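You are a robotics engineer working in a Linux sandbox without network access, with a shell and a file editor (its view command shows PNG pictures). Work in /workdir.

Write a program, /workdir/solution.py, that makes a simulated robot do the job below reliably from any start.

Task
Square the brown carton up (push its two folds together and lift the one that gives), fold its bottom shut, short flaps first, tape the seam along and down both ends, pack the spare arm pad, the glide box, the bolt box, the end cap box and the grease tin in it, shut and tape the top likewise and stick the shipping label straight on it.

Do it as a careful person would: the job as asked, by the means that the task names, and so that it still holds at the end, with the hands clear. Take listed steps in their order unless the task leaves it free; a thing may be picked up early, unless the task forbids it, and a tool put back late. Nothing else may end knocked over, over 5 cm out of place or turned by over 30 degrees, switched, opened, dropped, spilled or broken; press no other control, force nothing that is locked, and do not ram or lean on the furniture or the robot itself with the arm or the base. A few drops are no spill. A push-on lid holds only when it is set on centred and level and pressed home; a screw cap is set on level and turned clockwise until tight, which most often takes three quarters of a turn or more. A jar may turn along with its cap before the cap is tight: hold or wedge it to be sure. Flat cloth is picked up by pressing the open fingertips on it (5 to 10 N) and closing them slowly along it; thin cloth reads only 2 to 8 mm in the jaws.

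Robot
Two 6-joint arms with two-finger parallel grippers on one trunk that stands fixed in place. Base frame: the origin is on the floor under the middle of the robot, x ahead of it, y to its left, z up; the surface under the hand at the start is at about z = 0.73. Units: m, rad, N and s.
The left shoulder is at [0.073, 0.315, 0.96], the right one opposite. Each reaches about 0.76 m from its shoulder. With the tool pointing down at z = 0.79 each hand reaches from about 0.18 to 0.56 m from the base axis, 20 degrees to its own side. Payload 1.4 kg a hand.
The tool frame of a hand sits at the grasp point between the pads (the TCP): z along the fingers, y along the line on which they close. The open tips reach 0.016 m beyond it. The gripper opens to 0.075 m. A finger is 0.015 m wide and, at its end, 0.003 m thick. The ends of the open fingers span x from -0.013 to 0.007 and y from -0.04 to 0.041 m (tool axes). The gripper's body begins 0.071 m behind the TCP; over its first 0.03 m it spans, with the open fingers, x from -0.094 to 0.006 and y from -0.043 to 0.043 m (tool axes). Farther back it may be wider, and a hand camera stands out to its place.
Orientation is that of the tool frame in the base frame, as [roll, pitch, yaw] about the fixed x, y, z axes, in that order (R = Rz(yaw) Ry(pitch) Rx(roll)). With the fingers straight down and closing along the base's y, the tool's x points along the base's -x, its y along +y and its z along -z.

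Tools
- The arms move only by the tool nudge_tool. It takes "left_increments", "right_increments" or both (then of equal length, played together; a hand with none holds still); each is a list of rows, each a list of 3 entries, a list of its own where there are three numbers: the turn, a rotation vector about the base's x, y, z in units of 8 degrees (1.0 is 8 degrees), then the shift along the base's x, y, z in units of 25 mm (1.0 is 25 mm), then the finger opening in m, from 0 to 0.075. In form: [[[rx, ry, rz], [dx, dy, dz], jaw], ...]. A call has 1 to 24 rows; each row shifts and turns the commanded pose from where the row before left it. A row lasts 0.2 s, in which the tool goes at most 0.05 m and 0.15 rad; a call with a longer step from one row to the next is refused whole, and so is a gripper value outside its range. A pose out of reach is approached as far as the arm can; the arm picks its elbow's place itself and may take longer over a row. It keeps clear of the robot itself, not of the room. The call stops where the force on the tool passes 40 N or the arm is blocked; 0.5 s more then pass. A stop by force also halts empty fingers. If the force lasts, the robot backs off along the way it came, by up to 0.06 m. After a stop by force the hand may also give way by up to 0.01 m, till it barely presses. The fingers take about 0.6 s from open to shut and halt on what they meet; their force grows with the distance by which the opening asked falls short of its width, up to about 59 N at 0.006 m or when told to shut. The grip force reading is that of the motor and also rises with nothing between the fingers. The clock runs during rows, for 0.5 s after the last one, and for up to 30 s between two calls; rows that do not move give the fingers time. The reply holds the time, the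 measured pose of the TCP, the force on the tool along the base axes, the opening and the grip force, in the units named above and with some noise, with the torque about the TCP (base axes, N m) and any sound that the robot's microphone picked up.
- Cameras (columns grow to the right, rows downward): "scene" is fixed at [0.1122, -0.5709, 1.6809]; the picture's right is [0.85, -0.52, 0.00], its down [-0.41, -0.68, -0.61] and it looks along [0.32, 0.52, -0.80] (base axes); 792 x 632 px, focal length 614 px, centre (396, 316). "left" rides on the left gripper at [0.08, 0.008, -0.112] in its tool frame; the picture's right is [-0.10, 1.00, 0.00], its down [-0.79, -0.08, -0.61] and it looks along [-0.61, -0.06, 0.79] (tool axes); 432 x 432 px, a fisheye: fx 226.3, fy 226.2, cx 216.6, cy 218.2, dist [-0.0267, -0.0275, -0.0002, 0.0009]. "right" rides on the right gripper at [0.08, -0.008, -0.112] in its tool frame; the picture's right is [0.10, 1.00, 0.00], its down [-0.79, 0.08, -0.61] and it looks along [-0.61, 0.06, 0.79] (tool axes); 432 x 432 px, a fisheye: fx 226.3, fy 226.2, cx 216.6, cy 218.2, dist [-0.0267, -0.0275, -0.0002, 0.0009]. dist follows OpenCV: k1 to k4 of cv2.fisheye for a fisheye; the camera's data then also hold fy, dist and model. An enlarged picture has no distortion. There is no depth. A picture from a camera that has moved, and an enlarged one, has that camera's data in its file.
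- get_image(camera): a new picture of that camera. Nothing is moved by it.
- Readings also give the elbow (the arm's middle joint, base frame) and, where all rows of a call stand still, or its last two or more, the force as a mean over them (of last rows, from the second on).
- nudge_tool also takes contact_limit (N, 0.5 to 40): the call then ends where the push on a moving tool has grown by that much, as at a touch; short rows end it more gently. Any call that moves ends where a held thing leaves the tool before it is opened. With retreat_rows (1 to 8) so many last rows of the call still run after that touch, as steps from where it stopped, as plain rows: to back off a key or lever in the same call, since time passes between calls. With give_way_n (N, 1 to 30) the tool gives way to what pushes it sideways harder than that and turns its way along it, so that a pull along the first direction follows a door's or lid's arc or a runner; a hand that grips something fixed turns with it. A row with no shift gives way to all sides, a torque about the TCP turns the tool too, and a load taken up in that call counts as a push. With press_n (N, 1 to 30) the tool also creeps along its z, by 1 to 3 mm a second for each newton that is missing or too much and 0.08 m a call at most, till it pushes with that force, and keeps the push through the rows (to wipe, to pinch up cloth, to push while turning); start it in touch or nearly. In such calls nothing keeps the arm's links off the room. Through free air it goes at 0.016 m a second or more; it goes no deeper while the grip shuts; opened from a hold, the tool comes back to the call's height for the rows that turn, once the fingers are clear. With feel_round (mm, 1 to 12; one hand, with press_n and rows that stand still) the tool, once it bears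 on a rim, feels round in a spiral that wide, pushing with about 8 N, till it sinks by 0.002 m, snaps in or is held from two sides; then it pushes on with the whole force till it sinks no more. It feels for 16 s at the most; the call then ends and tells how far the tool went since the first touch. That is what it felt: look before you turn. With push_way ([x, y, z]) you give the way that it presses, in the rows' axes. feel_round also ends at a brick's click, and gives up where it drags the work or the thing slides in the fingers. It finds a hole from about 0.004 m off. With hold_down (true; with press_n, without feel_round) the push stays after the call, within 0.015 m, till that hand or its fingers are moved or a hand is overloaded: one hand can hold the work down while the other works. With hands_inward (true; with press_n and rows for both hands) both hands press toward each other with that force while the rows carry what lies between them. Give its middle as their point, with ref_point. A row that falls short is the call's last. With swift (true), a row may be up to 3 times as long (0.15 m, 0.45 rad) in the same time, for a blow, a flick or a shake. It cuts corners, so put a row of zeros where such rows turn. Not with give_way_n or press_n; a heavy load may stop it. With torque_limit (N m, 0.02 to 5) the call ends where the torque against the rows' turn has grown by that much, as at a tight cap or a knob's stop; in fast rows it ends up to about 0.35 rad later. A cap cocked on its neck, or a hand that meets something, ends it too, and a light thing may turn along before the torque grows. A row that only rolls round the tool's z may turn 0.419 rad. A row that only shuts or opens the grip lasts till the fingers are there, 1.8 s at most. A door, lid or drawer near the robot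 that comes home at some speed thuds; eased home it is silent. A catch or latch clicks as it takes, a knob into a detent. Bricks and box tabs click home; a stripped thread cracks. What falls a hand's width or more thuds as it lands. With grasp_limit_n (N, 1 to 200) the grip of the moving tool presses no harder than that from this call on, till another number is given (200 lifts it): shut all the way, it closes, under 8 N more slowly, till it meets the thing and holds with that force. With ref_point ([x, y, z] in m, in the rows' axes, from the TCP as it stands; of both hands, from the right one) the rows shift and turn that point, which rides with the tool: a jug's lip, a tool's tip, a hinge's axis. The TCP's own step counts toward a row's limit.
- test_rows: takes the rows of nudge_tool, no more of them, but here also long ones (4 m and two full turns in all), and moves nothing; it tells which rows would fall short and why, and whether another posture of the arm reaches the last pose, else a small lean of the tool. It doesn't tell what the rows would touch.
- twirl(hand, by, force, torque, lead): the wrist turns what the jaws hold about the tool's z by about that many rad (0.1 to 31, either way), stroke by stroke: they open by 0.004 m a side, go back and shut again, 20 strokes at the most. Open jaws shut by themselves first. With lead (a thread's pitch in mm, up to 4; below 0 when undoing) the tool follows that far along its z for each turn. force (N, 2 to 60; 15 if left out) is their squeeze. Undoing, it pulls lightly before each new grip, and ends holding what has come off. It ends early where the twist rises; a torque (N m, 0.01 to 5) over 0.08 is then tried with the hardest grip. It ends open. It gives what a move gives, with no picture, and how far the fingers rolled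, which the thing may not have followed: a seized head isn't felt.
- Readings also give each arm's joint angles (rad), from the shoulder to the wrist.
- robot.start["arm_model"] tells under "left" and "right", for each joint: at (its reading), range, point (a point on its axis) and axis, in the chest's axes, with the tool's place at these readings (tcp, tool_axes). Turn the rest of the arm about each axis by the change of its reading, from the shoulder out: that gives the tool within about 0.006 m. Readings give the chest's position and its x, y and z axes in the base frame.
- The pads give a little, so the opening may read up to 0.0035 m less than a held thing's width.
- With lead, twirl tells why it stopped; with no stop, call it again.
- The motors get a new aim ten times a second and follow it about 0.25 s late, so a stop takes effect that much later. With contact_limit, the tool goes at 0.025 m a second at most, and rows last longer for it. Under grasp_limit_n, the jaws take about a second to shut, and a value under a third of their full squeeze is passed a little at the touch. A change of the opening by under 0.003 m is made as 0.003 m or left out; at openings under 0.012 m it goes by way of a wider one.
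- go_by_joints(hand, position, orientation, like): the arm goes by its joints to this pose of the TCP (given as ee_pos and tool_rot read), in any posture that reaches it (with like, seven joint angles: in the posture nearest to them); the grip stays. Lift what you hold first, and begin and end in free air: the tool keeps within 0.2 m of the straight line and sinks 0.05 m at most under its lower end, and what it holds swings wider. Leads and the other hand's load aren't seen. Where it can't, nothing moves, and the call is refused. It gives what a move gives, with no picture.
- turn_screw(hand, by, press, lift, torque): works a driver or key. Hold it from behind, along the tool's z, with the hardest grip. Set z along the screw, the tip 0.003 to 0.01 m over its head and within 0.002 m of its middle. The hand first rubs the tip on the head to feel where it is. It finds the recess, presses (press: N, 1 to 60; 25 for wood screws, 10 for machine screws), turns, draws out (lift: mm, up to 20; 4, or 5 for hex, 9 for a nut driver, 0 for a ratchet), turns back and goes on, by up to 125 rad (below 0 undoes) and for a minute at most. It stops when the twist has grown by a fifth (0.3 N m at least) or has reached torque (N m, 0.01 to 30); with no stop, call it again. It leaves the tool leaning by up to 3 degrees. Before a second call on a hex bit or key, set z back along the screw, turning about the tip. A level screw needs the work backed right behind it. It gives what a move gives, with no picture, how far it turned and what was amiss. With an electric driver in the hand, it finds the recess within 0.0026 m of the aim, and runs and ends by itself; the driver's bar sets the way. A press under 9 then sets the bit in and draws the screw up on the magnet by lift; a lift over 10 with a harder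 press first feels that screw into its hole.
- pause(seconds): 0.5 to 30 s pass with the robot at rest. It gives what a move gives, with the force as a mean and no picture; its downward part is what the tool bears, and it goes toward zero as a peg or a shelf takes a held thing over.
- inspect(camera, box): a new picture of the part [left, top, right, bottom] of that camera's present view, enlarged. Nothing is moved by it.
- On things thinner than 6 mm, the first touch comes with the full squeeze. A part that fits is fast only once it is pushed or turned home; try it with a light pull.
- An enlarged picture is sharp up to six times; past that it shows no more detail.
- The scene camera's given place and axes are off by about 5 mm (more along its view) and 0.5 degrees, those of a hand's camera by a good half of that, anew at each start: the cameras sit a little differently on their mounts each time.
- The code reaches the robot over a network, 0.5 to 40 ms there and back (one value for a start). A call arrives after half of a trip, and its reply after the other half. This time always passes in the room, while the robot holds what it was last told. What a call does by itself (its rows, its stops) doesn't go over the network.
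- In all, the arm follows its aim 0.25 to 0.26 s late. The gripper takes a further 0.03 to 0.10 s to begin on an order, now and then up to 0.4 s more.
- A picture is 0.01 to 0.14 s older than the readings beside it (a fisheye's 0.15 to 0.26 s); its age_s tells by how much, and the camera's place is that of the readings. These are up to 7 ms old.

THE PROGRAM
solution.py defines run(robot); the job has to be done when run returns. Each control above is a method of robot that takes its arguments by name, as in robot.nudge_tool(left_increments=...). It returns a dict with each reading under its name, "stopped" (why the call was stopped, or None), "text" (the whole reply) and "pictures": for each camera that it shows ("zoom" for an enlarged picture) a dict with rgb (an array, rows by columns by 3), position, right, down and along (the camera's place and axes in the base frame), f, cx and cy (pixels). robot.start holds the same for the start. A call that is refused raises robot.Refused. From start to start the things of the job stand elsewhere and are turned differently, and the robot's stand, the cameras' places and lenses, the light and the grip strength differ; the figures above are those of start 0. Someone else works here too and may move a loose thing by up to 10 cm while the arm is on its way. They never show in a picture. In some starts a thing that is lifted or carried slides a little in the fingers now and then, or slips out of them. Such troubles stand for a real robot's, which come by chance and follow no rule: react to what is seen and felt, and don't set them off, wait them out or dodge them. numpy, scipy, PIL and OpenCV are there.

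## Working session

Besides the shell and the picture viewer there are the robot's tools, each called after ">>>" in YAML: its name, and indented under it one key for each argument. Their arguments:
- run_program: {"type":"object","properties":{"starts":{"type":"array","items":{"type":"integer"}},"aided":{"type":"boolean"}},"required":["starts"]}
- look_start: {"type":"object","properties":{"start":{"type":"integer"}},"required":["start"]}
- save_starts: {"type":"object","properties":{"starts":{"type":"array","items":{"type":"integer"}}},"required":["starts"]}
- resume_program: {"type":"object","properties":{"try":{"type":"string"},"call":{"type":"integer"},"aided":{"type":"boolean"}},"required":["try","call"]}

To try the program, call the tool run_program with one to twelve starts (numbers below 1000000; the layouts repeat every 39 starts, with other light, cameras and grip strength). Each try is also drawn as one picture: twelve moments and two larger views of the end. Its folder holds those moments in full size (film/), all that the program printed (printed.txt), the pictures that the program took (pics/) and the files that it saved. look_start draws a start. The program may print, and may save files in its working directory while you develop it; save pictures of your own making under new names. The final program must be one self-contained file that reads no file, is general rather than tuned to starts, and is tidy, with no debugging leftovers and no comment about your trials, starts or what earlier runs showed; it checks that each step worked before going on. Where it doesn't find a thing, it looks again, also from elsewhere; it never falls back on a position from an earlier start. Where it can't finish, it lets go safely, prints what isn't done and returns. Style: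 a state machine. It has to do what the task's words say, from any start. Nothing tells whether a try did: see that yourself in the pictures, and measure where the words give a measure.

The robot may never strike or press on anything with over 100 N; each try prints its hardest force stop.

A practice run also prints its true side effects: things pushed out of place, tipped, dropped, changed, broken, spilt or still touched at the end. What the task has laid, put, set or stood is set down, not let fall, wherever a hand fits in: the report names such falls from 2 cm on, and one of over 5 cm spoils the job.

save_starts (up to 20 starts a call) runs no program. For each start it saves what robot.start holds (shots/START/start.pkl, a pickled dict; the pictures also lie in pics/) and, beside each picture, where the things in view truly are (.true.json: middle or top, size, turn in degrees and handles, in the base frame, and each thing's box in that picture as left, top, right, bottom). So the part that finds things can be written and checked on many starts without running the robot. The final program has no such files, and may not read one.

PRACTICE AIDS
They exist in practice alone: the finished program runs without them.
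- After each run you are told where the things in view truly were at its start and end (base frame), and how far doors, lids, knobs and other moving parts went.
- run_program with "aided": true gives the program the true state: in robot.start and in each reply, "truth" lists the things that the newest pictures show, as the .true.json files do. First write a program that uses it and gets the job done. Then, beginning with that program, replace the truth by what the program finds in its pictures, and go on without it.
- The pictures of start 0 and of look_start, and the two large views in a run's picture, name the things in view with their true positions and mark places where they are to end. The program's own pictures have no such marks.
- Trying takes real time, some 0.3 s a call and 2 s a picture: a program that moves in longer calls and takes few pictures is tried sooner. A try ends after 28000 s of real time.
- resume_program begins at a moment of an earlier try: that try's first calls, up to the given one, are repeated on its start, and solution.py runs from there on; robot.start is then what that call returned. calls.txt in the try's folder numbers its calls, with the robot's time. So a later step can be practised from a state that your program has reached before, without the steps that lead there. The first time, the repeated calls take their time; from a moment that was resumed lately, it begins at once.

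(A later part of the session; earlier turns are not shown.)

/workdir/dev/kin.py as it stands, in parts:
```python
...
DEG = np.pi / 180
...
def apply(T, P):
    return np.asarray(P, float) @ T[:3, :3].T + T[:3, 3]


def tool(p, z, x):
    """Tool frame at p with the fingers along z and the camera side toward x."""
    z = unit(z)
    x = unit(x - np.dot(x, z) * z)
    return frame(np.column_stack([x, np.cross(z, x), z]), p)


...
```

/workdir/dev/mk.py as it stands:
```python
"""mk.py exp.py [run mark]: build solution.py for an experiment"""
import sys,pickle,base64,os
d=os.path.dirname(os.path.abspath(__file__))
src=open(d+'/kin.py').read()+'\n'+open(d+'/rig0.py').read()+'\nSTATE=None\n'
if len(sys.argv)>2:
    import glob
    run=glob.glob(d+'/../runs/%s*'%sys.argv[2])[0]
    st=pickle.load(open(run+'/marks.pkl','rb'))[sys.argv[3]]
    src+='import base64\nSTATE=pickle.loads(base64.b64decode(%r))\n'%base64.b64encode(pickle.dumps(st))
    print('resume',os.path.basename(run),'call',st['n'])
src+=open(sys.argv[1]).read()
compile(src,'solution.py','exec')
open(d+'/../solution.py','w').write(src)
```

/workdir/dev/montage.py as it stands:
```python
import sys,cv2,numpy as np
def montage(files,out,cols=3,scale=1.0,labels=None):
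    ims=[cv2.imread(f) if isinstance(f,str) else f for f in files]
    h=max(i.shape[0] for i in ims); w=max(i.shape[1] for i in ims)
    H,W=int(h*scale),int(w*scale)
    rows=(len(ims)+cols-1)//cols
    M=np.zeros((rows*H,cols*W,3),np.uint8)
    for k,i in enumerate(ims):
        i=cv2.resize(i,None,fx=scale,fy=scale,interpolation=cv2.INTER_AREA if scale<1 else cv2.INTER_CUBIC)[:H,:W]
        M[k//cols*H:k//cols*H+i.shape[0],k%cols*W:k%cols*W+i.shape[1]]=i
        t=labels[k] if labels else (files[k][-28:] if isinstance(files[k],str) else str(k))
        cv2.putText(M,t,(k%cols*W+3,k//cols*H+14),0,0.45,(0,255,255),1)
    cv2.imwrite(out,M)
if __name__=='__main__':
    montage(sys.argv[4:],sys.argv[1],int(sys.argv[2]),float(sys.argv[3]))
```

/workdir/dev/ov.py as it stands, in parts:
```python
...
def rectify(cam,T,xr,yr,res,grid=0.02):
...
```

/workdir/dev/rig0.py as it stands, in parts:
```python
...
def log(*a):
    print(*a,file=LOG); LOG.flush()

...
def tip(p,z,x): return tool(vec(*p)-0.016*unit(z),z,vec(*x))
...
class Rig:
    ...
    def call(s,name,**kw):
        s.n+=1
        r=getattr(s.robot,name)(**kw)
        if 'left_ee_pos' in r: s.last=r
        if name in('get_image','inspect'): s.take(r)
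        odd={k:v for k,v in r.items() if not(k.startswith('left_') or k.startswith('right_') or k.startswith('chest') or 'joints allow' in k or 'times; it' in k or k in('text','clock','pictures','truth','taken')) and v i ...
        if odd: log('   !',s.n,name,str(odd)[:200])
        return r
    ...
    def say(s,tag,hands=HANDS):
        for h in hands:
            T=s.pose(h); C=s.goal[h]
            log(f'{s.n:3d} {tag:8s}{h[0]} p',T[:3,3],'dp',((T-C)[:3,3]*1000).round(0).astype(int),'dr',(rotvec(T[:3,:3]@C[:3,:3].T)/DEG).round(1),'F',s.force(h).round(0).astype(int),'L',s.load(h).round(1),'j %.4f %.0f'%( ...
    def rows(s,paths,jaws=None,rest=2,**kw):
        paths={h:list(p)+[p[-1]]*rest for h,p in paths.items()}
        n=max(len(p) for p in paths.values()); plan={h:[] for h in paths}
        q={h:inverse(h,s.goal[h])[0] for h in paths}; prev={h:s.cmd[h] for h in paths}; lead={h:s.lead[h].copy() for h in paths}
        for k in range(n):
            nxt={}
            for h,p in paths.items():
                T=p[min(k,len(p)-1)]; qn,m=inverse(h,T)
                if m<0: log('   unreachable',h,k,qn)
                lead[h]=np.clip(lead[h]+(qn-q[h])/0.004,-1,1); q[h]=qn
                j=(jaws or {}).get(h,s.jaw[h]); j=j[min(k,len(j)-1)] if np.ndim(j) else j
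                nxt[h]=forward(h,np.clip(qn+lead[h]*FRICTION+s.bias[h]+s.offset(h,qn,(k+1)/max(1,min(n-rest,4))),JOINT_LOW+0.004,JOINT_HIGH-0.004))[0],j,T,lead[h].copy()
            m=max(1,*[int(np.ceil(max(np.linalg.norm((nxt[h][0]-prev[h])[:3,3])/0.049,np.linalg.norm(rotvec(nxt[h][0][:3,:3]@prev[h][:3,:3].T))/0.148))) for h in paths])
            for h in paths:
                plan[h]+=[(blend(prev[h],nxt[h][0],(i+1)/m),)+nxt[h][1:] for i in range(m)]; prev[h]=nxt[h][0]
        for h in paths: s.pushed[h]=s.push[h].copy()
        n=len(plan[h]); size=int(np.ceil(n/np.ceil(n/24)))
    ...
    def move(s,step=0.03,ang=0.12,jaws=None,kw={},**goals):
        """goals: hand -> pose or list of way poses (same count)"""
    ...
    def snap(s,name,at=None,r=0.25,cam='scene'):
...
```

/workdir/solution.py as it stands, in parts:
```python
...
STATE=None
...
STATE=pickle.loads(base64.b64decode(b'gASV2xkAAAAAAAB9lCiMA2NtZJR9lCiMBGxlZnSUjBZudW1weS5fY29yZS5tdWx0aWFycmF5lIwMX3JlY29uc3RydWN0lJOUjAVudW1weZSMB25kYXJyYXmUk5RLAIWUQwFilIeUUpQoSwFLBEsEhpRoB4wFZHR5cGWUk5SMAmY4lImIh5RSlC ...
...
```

```bash
cd /workdir; dev/v 4 0.5 | grep -v snap
```

```text
/workdir/runs/011_start1
 18 on      r p [ 0.434 -0.127  0.965] dp [-3 -1 -5] dr [ 0.3  2.3 -0.3] F [-2 -1 12] L [  0.1   0.2 -14.1] j 0.0220 52
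 20 draw60  r p [ 0.368 -0.128  0.962] dp [ 1 -2 -8] dr [-0.9  0.2 -0.8] F [ 5 -3  5] L [ -0.5   0.3 -13.7] j 0.0220 52
      roller [ 0.45  -0.136  0.748]
 22 lift    r p [ 0.345 -0.127  1.008] dp [-2 -1 -6] dr [-0.   2.3 -0.6] F [ 0  2 -9] L [ 0.6  0.5 -0.1] j 0.0220 52
      roller [ 0.419 -0.132  0.791]
 26 on      r p [ 0.315 -0.145  0.861] dp [-5  1 -6] dr [ 0.6  3.7 -0.2] F [-2 -2  8] L [-0.4 -0.3 -9.3] j 0.0220 52
   unreachable right 3 [-0.076  0.755  2.796 -1.541  1.292  1.476]
   unreachable right 4 [-0.078  0.76   2.815 -1.562  1.294  1.473]
   unreachable right 5 [-0.08   0.766  2.833 -1.583  1.296  1.47 ]
   unreachable right 6 [-0.082  0.773  2.851 -1.606  1.297  1.467]
   unreachable right 7 [-0.084  0.781  2.87  -1.629  1.299  1.464]
   unreachable right 8 [-0.086  0.79   2.888 -1.652  1.301  1.46 ]
   unreachable right 9 [-0.088  0.8    2.906 -1.677  1.303  1.457]
   unreachable right 10 [-0.091  0.812  2.923 -1.703  1.305  1.453]
   unreachable right 11 [-0.093  0.825  2.941 -1.729  1.307  1.449]
   unreachable right 12 [-0.096  0.839  2.958 -1.757  1.31   1.444]
   unreachable right 13 [-0.098  0.856  2.975 -1.786  1.312  1.439]
   unreachable right 14 [-0.098  0.856  2.975 -1.786  1.312  1.439]
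   unreachable right 15 [-0.098  0.856  2.975 -1.786  1.312  1.439]
   ! 28 nudge_tool {'right hand out of reach, approached as far as the arm can': "row 11 (row 11: the arm would meet the robot's body; short by 0.005 m and 0.0 rad)"}
 28 draw20  r p [ 0.265 -0.145  0.855] dp [ 15   1 -12] dr [0.2 8.  0.1] F [  8 -11  13] L [-10.4  -8.6   1.9] j 0.0241 52
      roller [ 0.448 -0.149  0.717]
   unreachable right 0 [-0.1    0.809  2.998 -1.759  1.313  1.436]
   unreachable right 1 [-0.102  0.759  3.019 -1.727  1.315  1.433]
   unreachable right 2 [-0.103  0.704  3.04  -1.69   1.316  1.43 ]
   unreachable right 3 [-0.105  0.644  3.059 -1.645  1.318  1.427]
   unreachable right 4 [-0.107  0.577  3.078 -1.593  1.32   1.423]
   unreachable right 5 [-0.109  0.503  3.094 -1.533  1.321  1.42 ]
   unreachable right 6 [-0.111  0.422  3.109 -1.463  1.323  1.416]
   unreachable right 7 [-0.111  0.422  3.109 -1.463  1.323  1.416]
   unreachable right 8 [-0.111  0.422  3.109 -1.463  1.323  1.416]
 30 lift    r p [ 0.267 -0.149  0.915] dp [38 -3  4] dr [-0.5 -7.2  0.8] F [ 1  2 -7] L [-8.7 -5.7  3.3] j 0.0220 52
      roller [ 0.48  -0.151  0.83 ]
   unreachable right 11 [0.033 1.245 0.412 1.474 1.232 1.678]
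   unreachable right 12 [0.042 1.298 0.24  1.661 1.227 1.695]
   unreachable right 13 [0.042 1.298 0.24  1.661 1.227 1.695]
   unreachable right 14 [0.042 1.298 0.24  1.661 1.227 1.695]
   ! 32 nudge_tool {'right hand out of reach, approached as far as the arm can': "row 15 (row 15: the arm can't take that pose from this posture; short by 0.007 m and 0.035 rad)"}
   unreachable right 0 [0.042 1.325 0.24  1.634 1.227 1.695]
   unreachable right 1 [0.042 1.352 0.24  1.607 1.227 1.695]
   unreachable right 2 [0.042 1.352 0.24  1.607 1.227 1.695]
   unreachable right 3 [0.042 1.352 0.24  1.607 1.227 1.695]
   unreachable right 0 [0.042 1.361 0.24  1.599 1.227 1.695]
   unreachable right 1 [0.042 1.369 0.24  1.59  1.227 1.695]
   unreachable right 2 [0.042 1.378 0.24  1.582 1.227 1.695]
   unreachable right 3 [0.042 1.378 0.24  1.582 1.227 1.695]
   unreachable right 4 [0.042 1.378 0.24  1.582 1.227 1.695]
   ! 34 nudge_tool {'right hand out of reach, approached as far as the arm can': "row 1 (row 1: the arm can't take that pose from this posture; short by 0.025 m and 0.052 rad)"}
 34 on      r p [ 0.608 -0.121  0.975] dp [ 14 -15   2] dr [  3.6 -19.4  -0.6] F [-7 -1  3] L [ -5.2   1.2 -14.8] j 0.0220 52
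   unreachable right 0 [0.043 1.376 0.24  1.582 1.227 1.696]
   unreachable right 1 [0.043 1.374 0.24  1.583 1.227 1.697]
   unreachable right 2 [0.044 1.372 0.24  1.584 1.227 1.698]
 36 draw100 r p [ 0.552 -0.12   0.976] dp [ 28 -14   3] dr [  5.9 -18.7  -0.4] F [12 -5  1] L [ -5.1   1.5 -16.3] j 0.0220 52
      roller [ 0.551 -0.101  0.748]
 38 lift    r p [ 0.534 -0.116  1.031] dp [ 30 -10  14] dr [ 8.2 -7.5 -5.1] F [11 -4 -5] L [ -8.    1.2 -17.9] j 0.0220 52
      roller [ 0.49  -0.083  0.808]
   unreachable right 1 [0.027 1.136 0.706 1.68  1.226 1.647]
   unreachable right 2 [0.014 1.324 0.443 1.928 1.225 1.61 ]
   unreachable right 3 [0.005 1.47  0.24  2.119 1.225 1.582]
   unreachable right 4 [0.005 1.47  0.24  2.119 1.225 1.582]
   unreachable right 5 [0.005 1.47  0.24  2.119 1.225 1.582]
   unreachable right 0 [0.005 1.488 0.24  2.101 1.225 1.582]
   unreachable right 1 [0.005 1.505 0.24  2.084 1.225 1.582]
   unreachable right 2 [0.005 1.52  0.24  2.069 1.225 1.582]
   unreachable right 3 [0.005 1.52  0.24  2.069 1.225 1.582]
   unreachable right 4 [0.005 1.52  0.24  2.069 1.225 1.582]
   unreachable right 0 [0.005 1.528 0.24  2.061 1.225 1.582]
   unreachable right 1 [0.005 1.536 0.24  2.053 1.225 1.582]
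   unreachable right 2 [0.005 1.544 0.24  2.045 1.225 1.582]
   unreachable right 3 [0.005 1.544 0.24  2.045 1.225 1.582]
   unreachable right 4 [0.005 1.544 0.24  2.045 1.225 1.582]
   ! 42 nudge_tool {'right hand out of reach, approached as far as the arm can': "row 3 (row 3: the arm can't take that pose from this posture; short by 0.011 m and 0.035 rad)"}
 42 on      r p [ 0.601 -0.142  0.968] dp [-12 -16  61] dr [ 15.9 -48.7  -5.5] F [-6  1  9] L [ -4.7   1.4 -19.4] j 0.0220 52
   unreachable right 0 [0.005 1.544 0.24  2.045 1.225 1.582]
   unreachable right 1 [0.005 1.544 0.24  2.045 1.225 1.582]
   unreachable right 2 [0.005 1.543 0.24  2.045 1.225 1.582]
   unreachable right 3 [0.005 1.543 0.24  2.046 1.225 1.582]
   unreachable right 4 [0.005 1.543 0.24  2.046 1.225 1.582]
   unreachable right 5 [0.005 1.543 0.24  2.046 1.225 1.583]
   unreachable right 6 [0.005 1.542 0.24  2.046 1.225 1.583]
   unreachable right 7 [0.005 1.542 0.24  2.046 1.225 1.583]
   unreachable right 8 [0.005 1.542 0.24  2.046 1.225 1.583]
   unreachable right 9 [0.005 1.542 0.24  2.046 1.225 1.583]
   unreachable right 10 [0.005 1.541 0.24  2.047 1.225 1.583]
   unreachable right 11 [0.006 1.541 0.24  2.047 1.225 1.583]
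   unreachable right 12 [0.006 1.541 0.24  2.047 1.225 1.583]
   unreachable right 13 [0.006 1.54  0.24  2.047 1.225 1.584]
   unreachable right 14 [0.006 1.54  0.24  2.047 1.225 1.584]
   unreachable right 15 [0.006 1.54  0.24  2.047 1.225 1.584]
 44 draw130 r p [ 0.6   -0.141  0.968] dp [ 57 -15  62] dr [ 15.9 -48.9  -5.4] F [-6  0  6] L [ -5.2   0.9 -18.9] j 0.0220 52
      roller [ 0.601 -0.081  0.747]
   unreachable right 0 [0.006 1.528 0.24  2.059 1.225 1.584]
   unreachable right 1 [0.006 1.441 0.393 1.994 1.225 1.584]
   unreachable right 2 [0.006 1.382 0.488 1.957 1.225 1.584]
   unreachable right 3 [0.006 1.337 0.554 1.936 1.225 1.584]
   unreachable right 4 [0.006 1.298 0.607 1.922 1.225 1.584]
   unreachable right 5 [0.006 1.264 0.652 1.912 1.225 1.584]
   unreachable right 6 [0.006 1.232 0.69  1.905 1.225 1.584]
   unreachable right 7 [0.006 1.232 0.69  1.905 1.225 1.584]
   unreachable right 8 [0.006 1.232 0.69  1.905 1.225 1.584]
 46 lift    r p [ 0.584 -0.138  0.967] dp [ 61 -12  17] dr [  9.9 -30.1  -9.7] F [12 -4 -6] L [-13.8  -1.1 -20.3] j 0.0220 52
      roller [ 0.513 -0.089  0.755]
```

View /workdir/view/m.png

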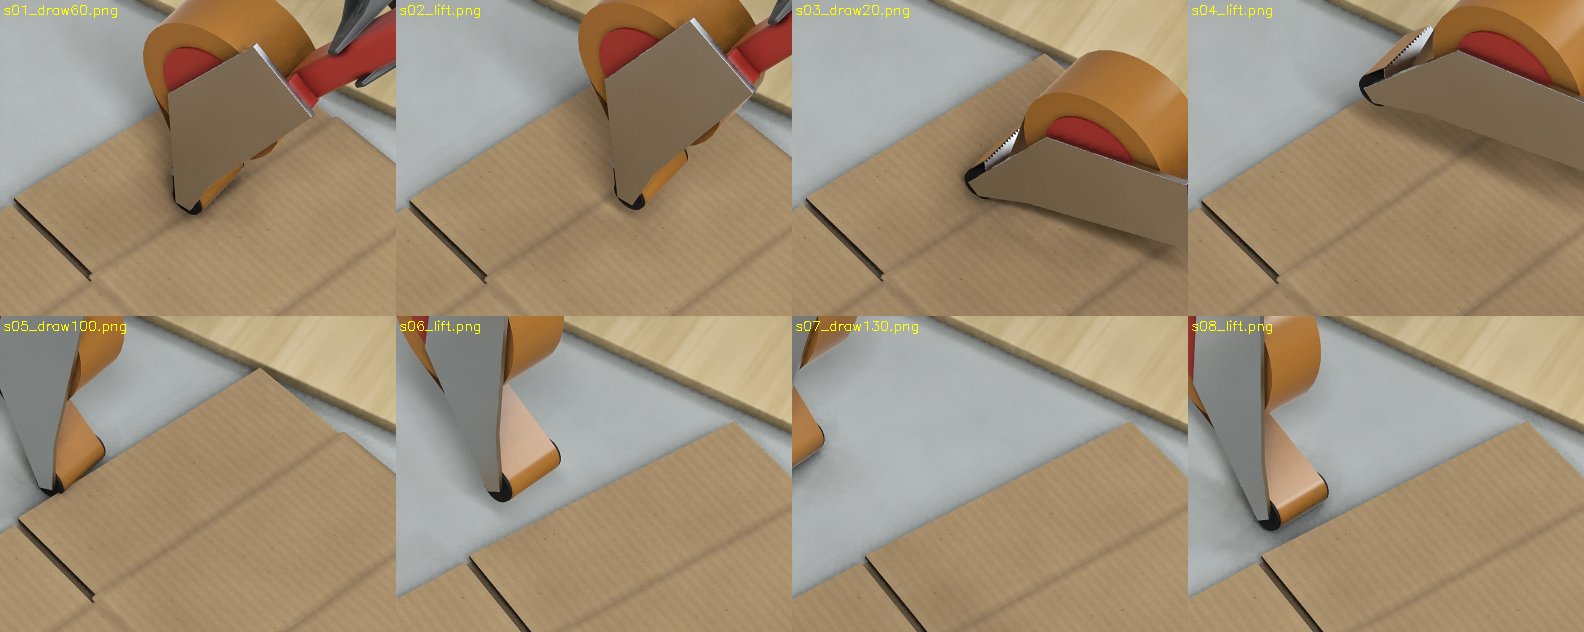

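```bash
cd /workdir
python3 - <<'E'
s=open('dev/rig0.py').read()
s=s.replace("if m<0: log('   unreachable',h,k,qn)","if m<0 and not warned: warned=1; log('   unreachable',h,k,qn)").replace("plan={h:[] for h in paths}\n","plan={h:[] for h in paths}; warned=0\n")
open('dev/rig0.py','w').write(s)
E
cat > dev/e1.py <<'E'
def run(robot):
    g=Rig(robot,STATE); C=g.C
    mid=apply(C,[0,-0.06,0.08])
    def Q(y,z,side,tilt,fw=15,x=0):
        return C@tip([x,y,z],[np.tan(fw*DEG),-side*np.tan(tilt*DEG),-1],[-1,0,0])
    def arc(th,dy=0,r=0.15): 
        return Q(dy-0.12-r*np.cos(th*DEG),0.002+r*np.sin(th*DEG),-1,45)
    def sweep(a,b,dy=0): g.rows(dict(right=[arc(u,dy) for u in np.linspace(a,b,int(abs(a-b)/5)+1)]))
    g.call('pause',seconds=25); g.snap('held',mid,0.25)
    sweep(90,15); g.snap('free',mid,0.25)
    sweep(15,90); g.snap('up',mid,0.25)
    g.push['left']=0*Z
    g.move(left=Q(0.128,0.004,1,30),right=arc(90))
    g.move(left=Q(0.048,0.004,1,55),right=arc(90,-0.08),step=0.01); g.say('shift'); g.snap('shift',mid,0.25)
    g.push['left']=-5*Z;  g.move(left=Q(0.048,0.0,1,55))
    for th in (105,120,135):
        sweep(90,th,-0.08); g.say('over'); g.snap('over',mid,0.25)
        sweep(th,30,-0.08); g.snap('free',mid,0.25); sweep(30,90,-0.08)
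E
python3 dev/mk.py dev/e1.py 008 b
```

```text
resume 008_start4 call 14
```

>>> resume_program:
  try: "008_start4"
  call: 14
  aided: true

```text
start 4: the program ran to its end; ended at 88 s after 25 calls; force stops 0; side effects: spares carton is still touched; picture: runs/012_start4/film.png
truly, at the start (base frame, m): spare arm pad middle [0.591, 0.296, 0.754], turned -94.0 degrees; brown carton inside top [0.408, 0.04, 0.818], turned -106.0 degrees; glide box middle [0.384, 0.35, 0.761], turned -94.0 degrees; bolt box middle [0.479, 0.349, 0.757], turned -94.0 degrees; end cap box middle [0.377, 0.256, 0.759], turned -4.0 degrees; grease tin middle [0.483, 0.253, 0.757], turned -94.0 degrees; shipping label middle [0.543, -0.512, 0.817], turned -85.0 degrees; brown carton back bottom flap middle [0.314, -0.11, 0.742], turned to 0.0 degrees (shut 90.0, open 0.0); brown carton right bottom flap middle [0.308, -0.145, 0.735], turned to -0.0 degrees (shut 90.0, open 0.0); brown carton front bottom flap middle [0.361, 0.053, 0.732], turned to 0.0 degrees (shut 90.0, open 0.0); brown carton left bottom flap middle [0.375, 0.086, 0.739], turned to 0.0 degrees (shut 90.0, open 0.0); brown carton back wall middle [0.404, -0.136, 0.742], turned to 178.0 degrees (shut 90.0, open 0.0); brown carton right wall middle [0.394, -0.17, 0.735], turned to 2.0 degrees (shut 90.0, open 0.0); order board middle [0.496, 0.302, 0.736], turned -94.0 degrees; brown carton left wall middle [0.461, 0.061, 0.739], turned to 2.0 degrees (shut 90.0, open 0.0); brown carton back top flap middle [0.494, -0.162, 0.742], turned to 0.0 degrees (shut 90.0, open 0.0)
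truly, at the end (base frame, m): spare arm pad middle [0.591, 0.296, 0.754], turned -94.0 degrees; brown carton inside top [0.417, -0.01, 0.818], turned -109.0 degrees; glide box middle [0.384, 0.35, 0.761], turned -94.0 degrees; bolt box middle [0.479, 0.349, 0.757], turned -94.0 degrees; end cap box middle [0.377, 0.256, 0.759], turned -4.0 degrees; grease tin middle [0.483, 0.253, 0.757], turned -94.0 degrees; shipping label middle [0.543, -0.512, 0.817], turned -85.0 degrees; brown carton back wall middle [0.414, -0.16, 0.828], turned to 146.9 degrees (shut 90.0, open 0.0); brown carton left wall middle [0.476, 0.023, 0.782], turned to 33.1 degrees (shut 90.0, open 0.0); brown carton back bottom flap middle [0.325, -0.13, 0.828], turned to 0.0 degrees (shut 90.0, open 0.0); brown carton left bottom flap middle [0.39, 0.051, 0.782], turned to -0.0 degrees (shut 90.0, open 0.0); brown carton right wall middle [0.398, -0.207, 0.779], turned to 33.1 degrees (shut 90.0, open 0.0); brown carton right bottom flap middle [0.313, -0.178, 0.778], turned to -0.0 degrees (shut 90.0, open 0.0); brown carton back top flap middle [0.503, -0.19, 0.828], turned to -0.0 degrees (shut 90.0, open 0.0); brown carton left top flap middle [0.561, -0.006, 0.782], turned to -0.0 degrees (shut 90.0, open 0.0); brown carton front bottom flap middle [0.371, 0.005, 0.732], turned to 0.0 degrees (shut 90.0, open 0.0)
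truly, parts that move: brown carton back bottom flap turns from 90 (shut) to 0 (open) degrees: 0 at the start, 0 to 0 on the way, 0 at the end; brown carton right bottom flap turns from 90 (shut) to 0 (open) degrees: -0 at the start, -0 to -0 on the way, -0 at the end; brown carton front bottom flap turns from 90 (shut) to 0 (open) degrees: 0 at the start, 0 to 0 on the way, 0 at the end; brown carton left bottom flap turns from 90 (shut) to 0 (open) degrees: 0 at the start, 0 to 0 on the way, -0 at the end; brown carton back wall turns from 90 (shut) to 0 (open) degrees: 178 at the start, 85.4 to 178 on the way, 146.9 at the end; brown carton right wall turns from 90 (shut) to 0 (open) degrees: 2 at the start, 2 to 94.6 on the way, 33.1 at the end; brown carton left wall turns from 90 (shut) to 0 (open) degrees: 2 at the start, 2 to 94.6 on the way, 33.1 at the end; brown carton back top flap turns from 90 (shut) to 0 (open) degrees: 0 at the start, 0 to 0 on the way, -0 at the end
```

```bash
cd /workdir; dev/v 5 0.4
```

```text
/workdir/runs/012_start4
    snap s01_held bw=88 fbf=-0 lbf=-0 ltf=-0 lw=92 rbf=-0 rtf=-0 rw=92 ide [0.417, 0.041, 0.82] -103 
    snap s02_free bw=166 fbf=0 lbf=-0 ltf=-0 lw=14 rbf=-0 rtf=-0 rw=14 ide [0.415, 0.045, 0.818] -104 
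    snap s03_up bw=89 fbf=0 lbf=-0 ltf=-0 lw=91 rbf=-0 rtf=-0 rw=91 ide [0.417, 0.041, 0.82] -103 
 22 shift   l p [0.48  0.104 0.741] dp [15 17 -2] dr [ 2.5 -2.8  1.6] F [-7  7  5] L [-1.4 -5.3 -0.8] j 0.0000 42
 22 shift   r p [ 0.397 -0.172  0.904] dp [ 7  3 11] dr [ 1.5 -2.   0.2] F [ 6 -1  2] L [ 0.1  0.5 -2.8] j 0.0000 42
    snap s04_shift bbf=0 bw=100 fbf=0 lbf=-0 ltf=-0 lw=80 rbf=-0 rtf=-0 rw=80 ide [0.418, -0.009, 0.819] -108 
 25 over    l p [0.48  0.103 0.739] dp [14 16  0] dr [ 2.5 -2.2  1.9] F [-5  8 11] L [-1.1 -5.4 -6.3] j 0.0000 42
 25 over    r p [ 0.408 -0.132  0.905] dp [ 7  5 17] dr [ 2.8 -2.5  1. ] F [-6 -2  5] L [ 1.   1.4 -4.9] j 0.0000 42
    snap s05_over bbf=0 bw=85 fbf=0 lbf=-0 ltf=-0 lw=95 rbf=-0 rtf=-0 rw=95 ide [0.418, -0.01, 0.82] -109 
    snap s06_free bbf=0 bw=147 fbf=0 lbf=-0 ltf=-0 lw=33 rbf=-0 rtf=-0 rw=33 ide [0.418, -0.01, 0.818] -109 
 30 over    l p [0.48  0.103 0.739] dp [14 16  0] dr [ 2.1 -2.   2. ] F [-5  7 10] L [-1.2 -5.4 -6.7] j 0.0000 42
 30 over    r p [ 0.408 -0.103  0.872] dp [-3 -1 -1] dr [-0.5  0.  -0. ] F [-5 -2  1] L [-0.2 -0.6  1.2] j 0.0000 42
    snap s07_over bbf=0 btf=-0 bw=147 fbf=0 lbf=-0 ltf=-0 lw=33 rbf=-0 rw=33 ide [0.418, -0.01, 0.818] -109 
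    snap s08_free bbf=0 bw=147 fbf=0 lbf=-0 ltf=-0 lw=33 rbf=-0 rtf=-0 rw=33 ide [0.418, -0.01, 0.818] -109 
 35 over    l p [0.48  0.102 0.739] dp [14 15  0] dr [ 1.8 -2.   2. ] F [-4  8 10] L [-1.2 -5.4 -6.9] j 0.0000 42
 35 over    r p [ 0.417 -0.074  0.846] dp [-2 -1 -3] dr [-0.4  0.2 -0. ] F [-6 -3  2] L [-0.4 -0.5  0.9] j 0.0000 43
    snap s09_over bbf=0 btf=-0 bw=147 fbf=0 lbf=-0 ltf=-0 lw=33 rbf=-0 rw=33 ide [0.418, -0.01, 0.818] -109 
    snap s10_free bbf=0 bw=147 fbf=0 lbf=-0 ltf=-0 lw=33 rbf=-0 rtf=-0 rw=33 ide [0.417, -0.01, 0.818] -109 
```

View /workdir/view/m.png

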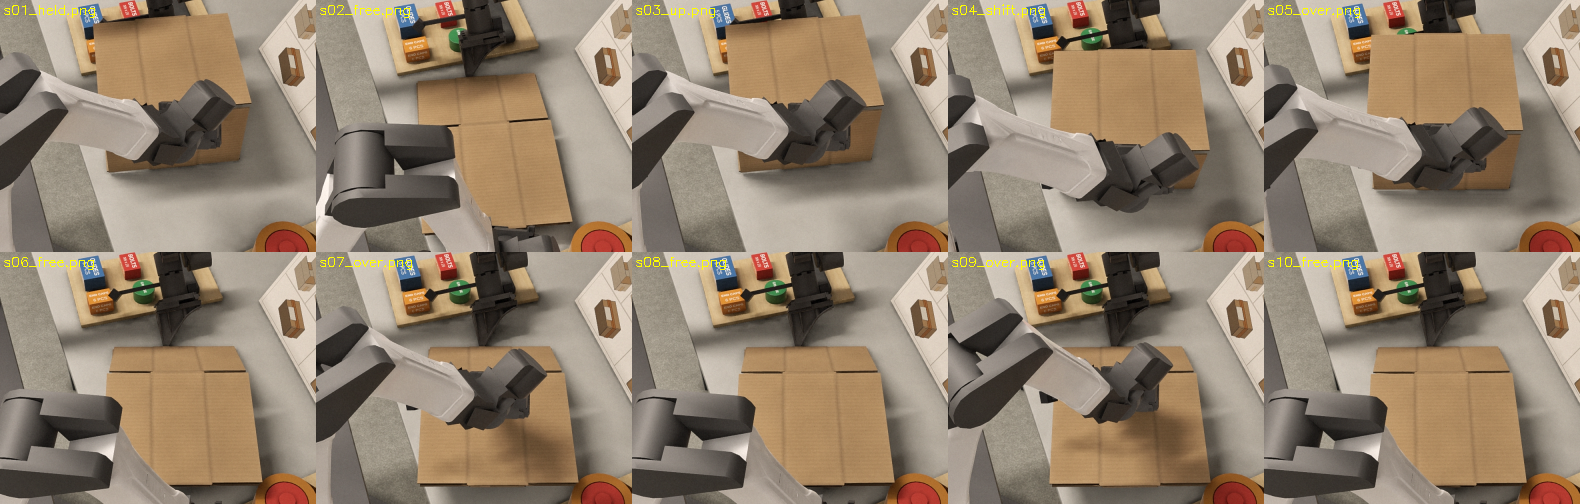

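```bash
cd /workdir; ls; ls dev; wc -l dev/*.py
```

```text
dev
pics
runs
shots
solution.py
start0
view
e1.py
e2.py
e3.py
e4.py
fit1.py
fit2.py
gun.py
kin.py
mk.py
montage.py
ov.py
rig0.py
v
   18 dev/e1.py
   20 dev/e2.py
   25 dev/e3.py
   22 dev/e4.py
   18 dev/fit1.py
   43 dev/fit2.py
    5 dev/gun.py
  105 dev/kin.py
   13 dev/mk.py
   15 dev/montage.py
   30 dev/ov.py
  138 dev/rig0.py
  452 total
```

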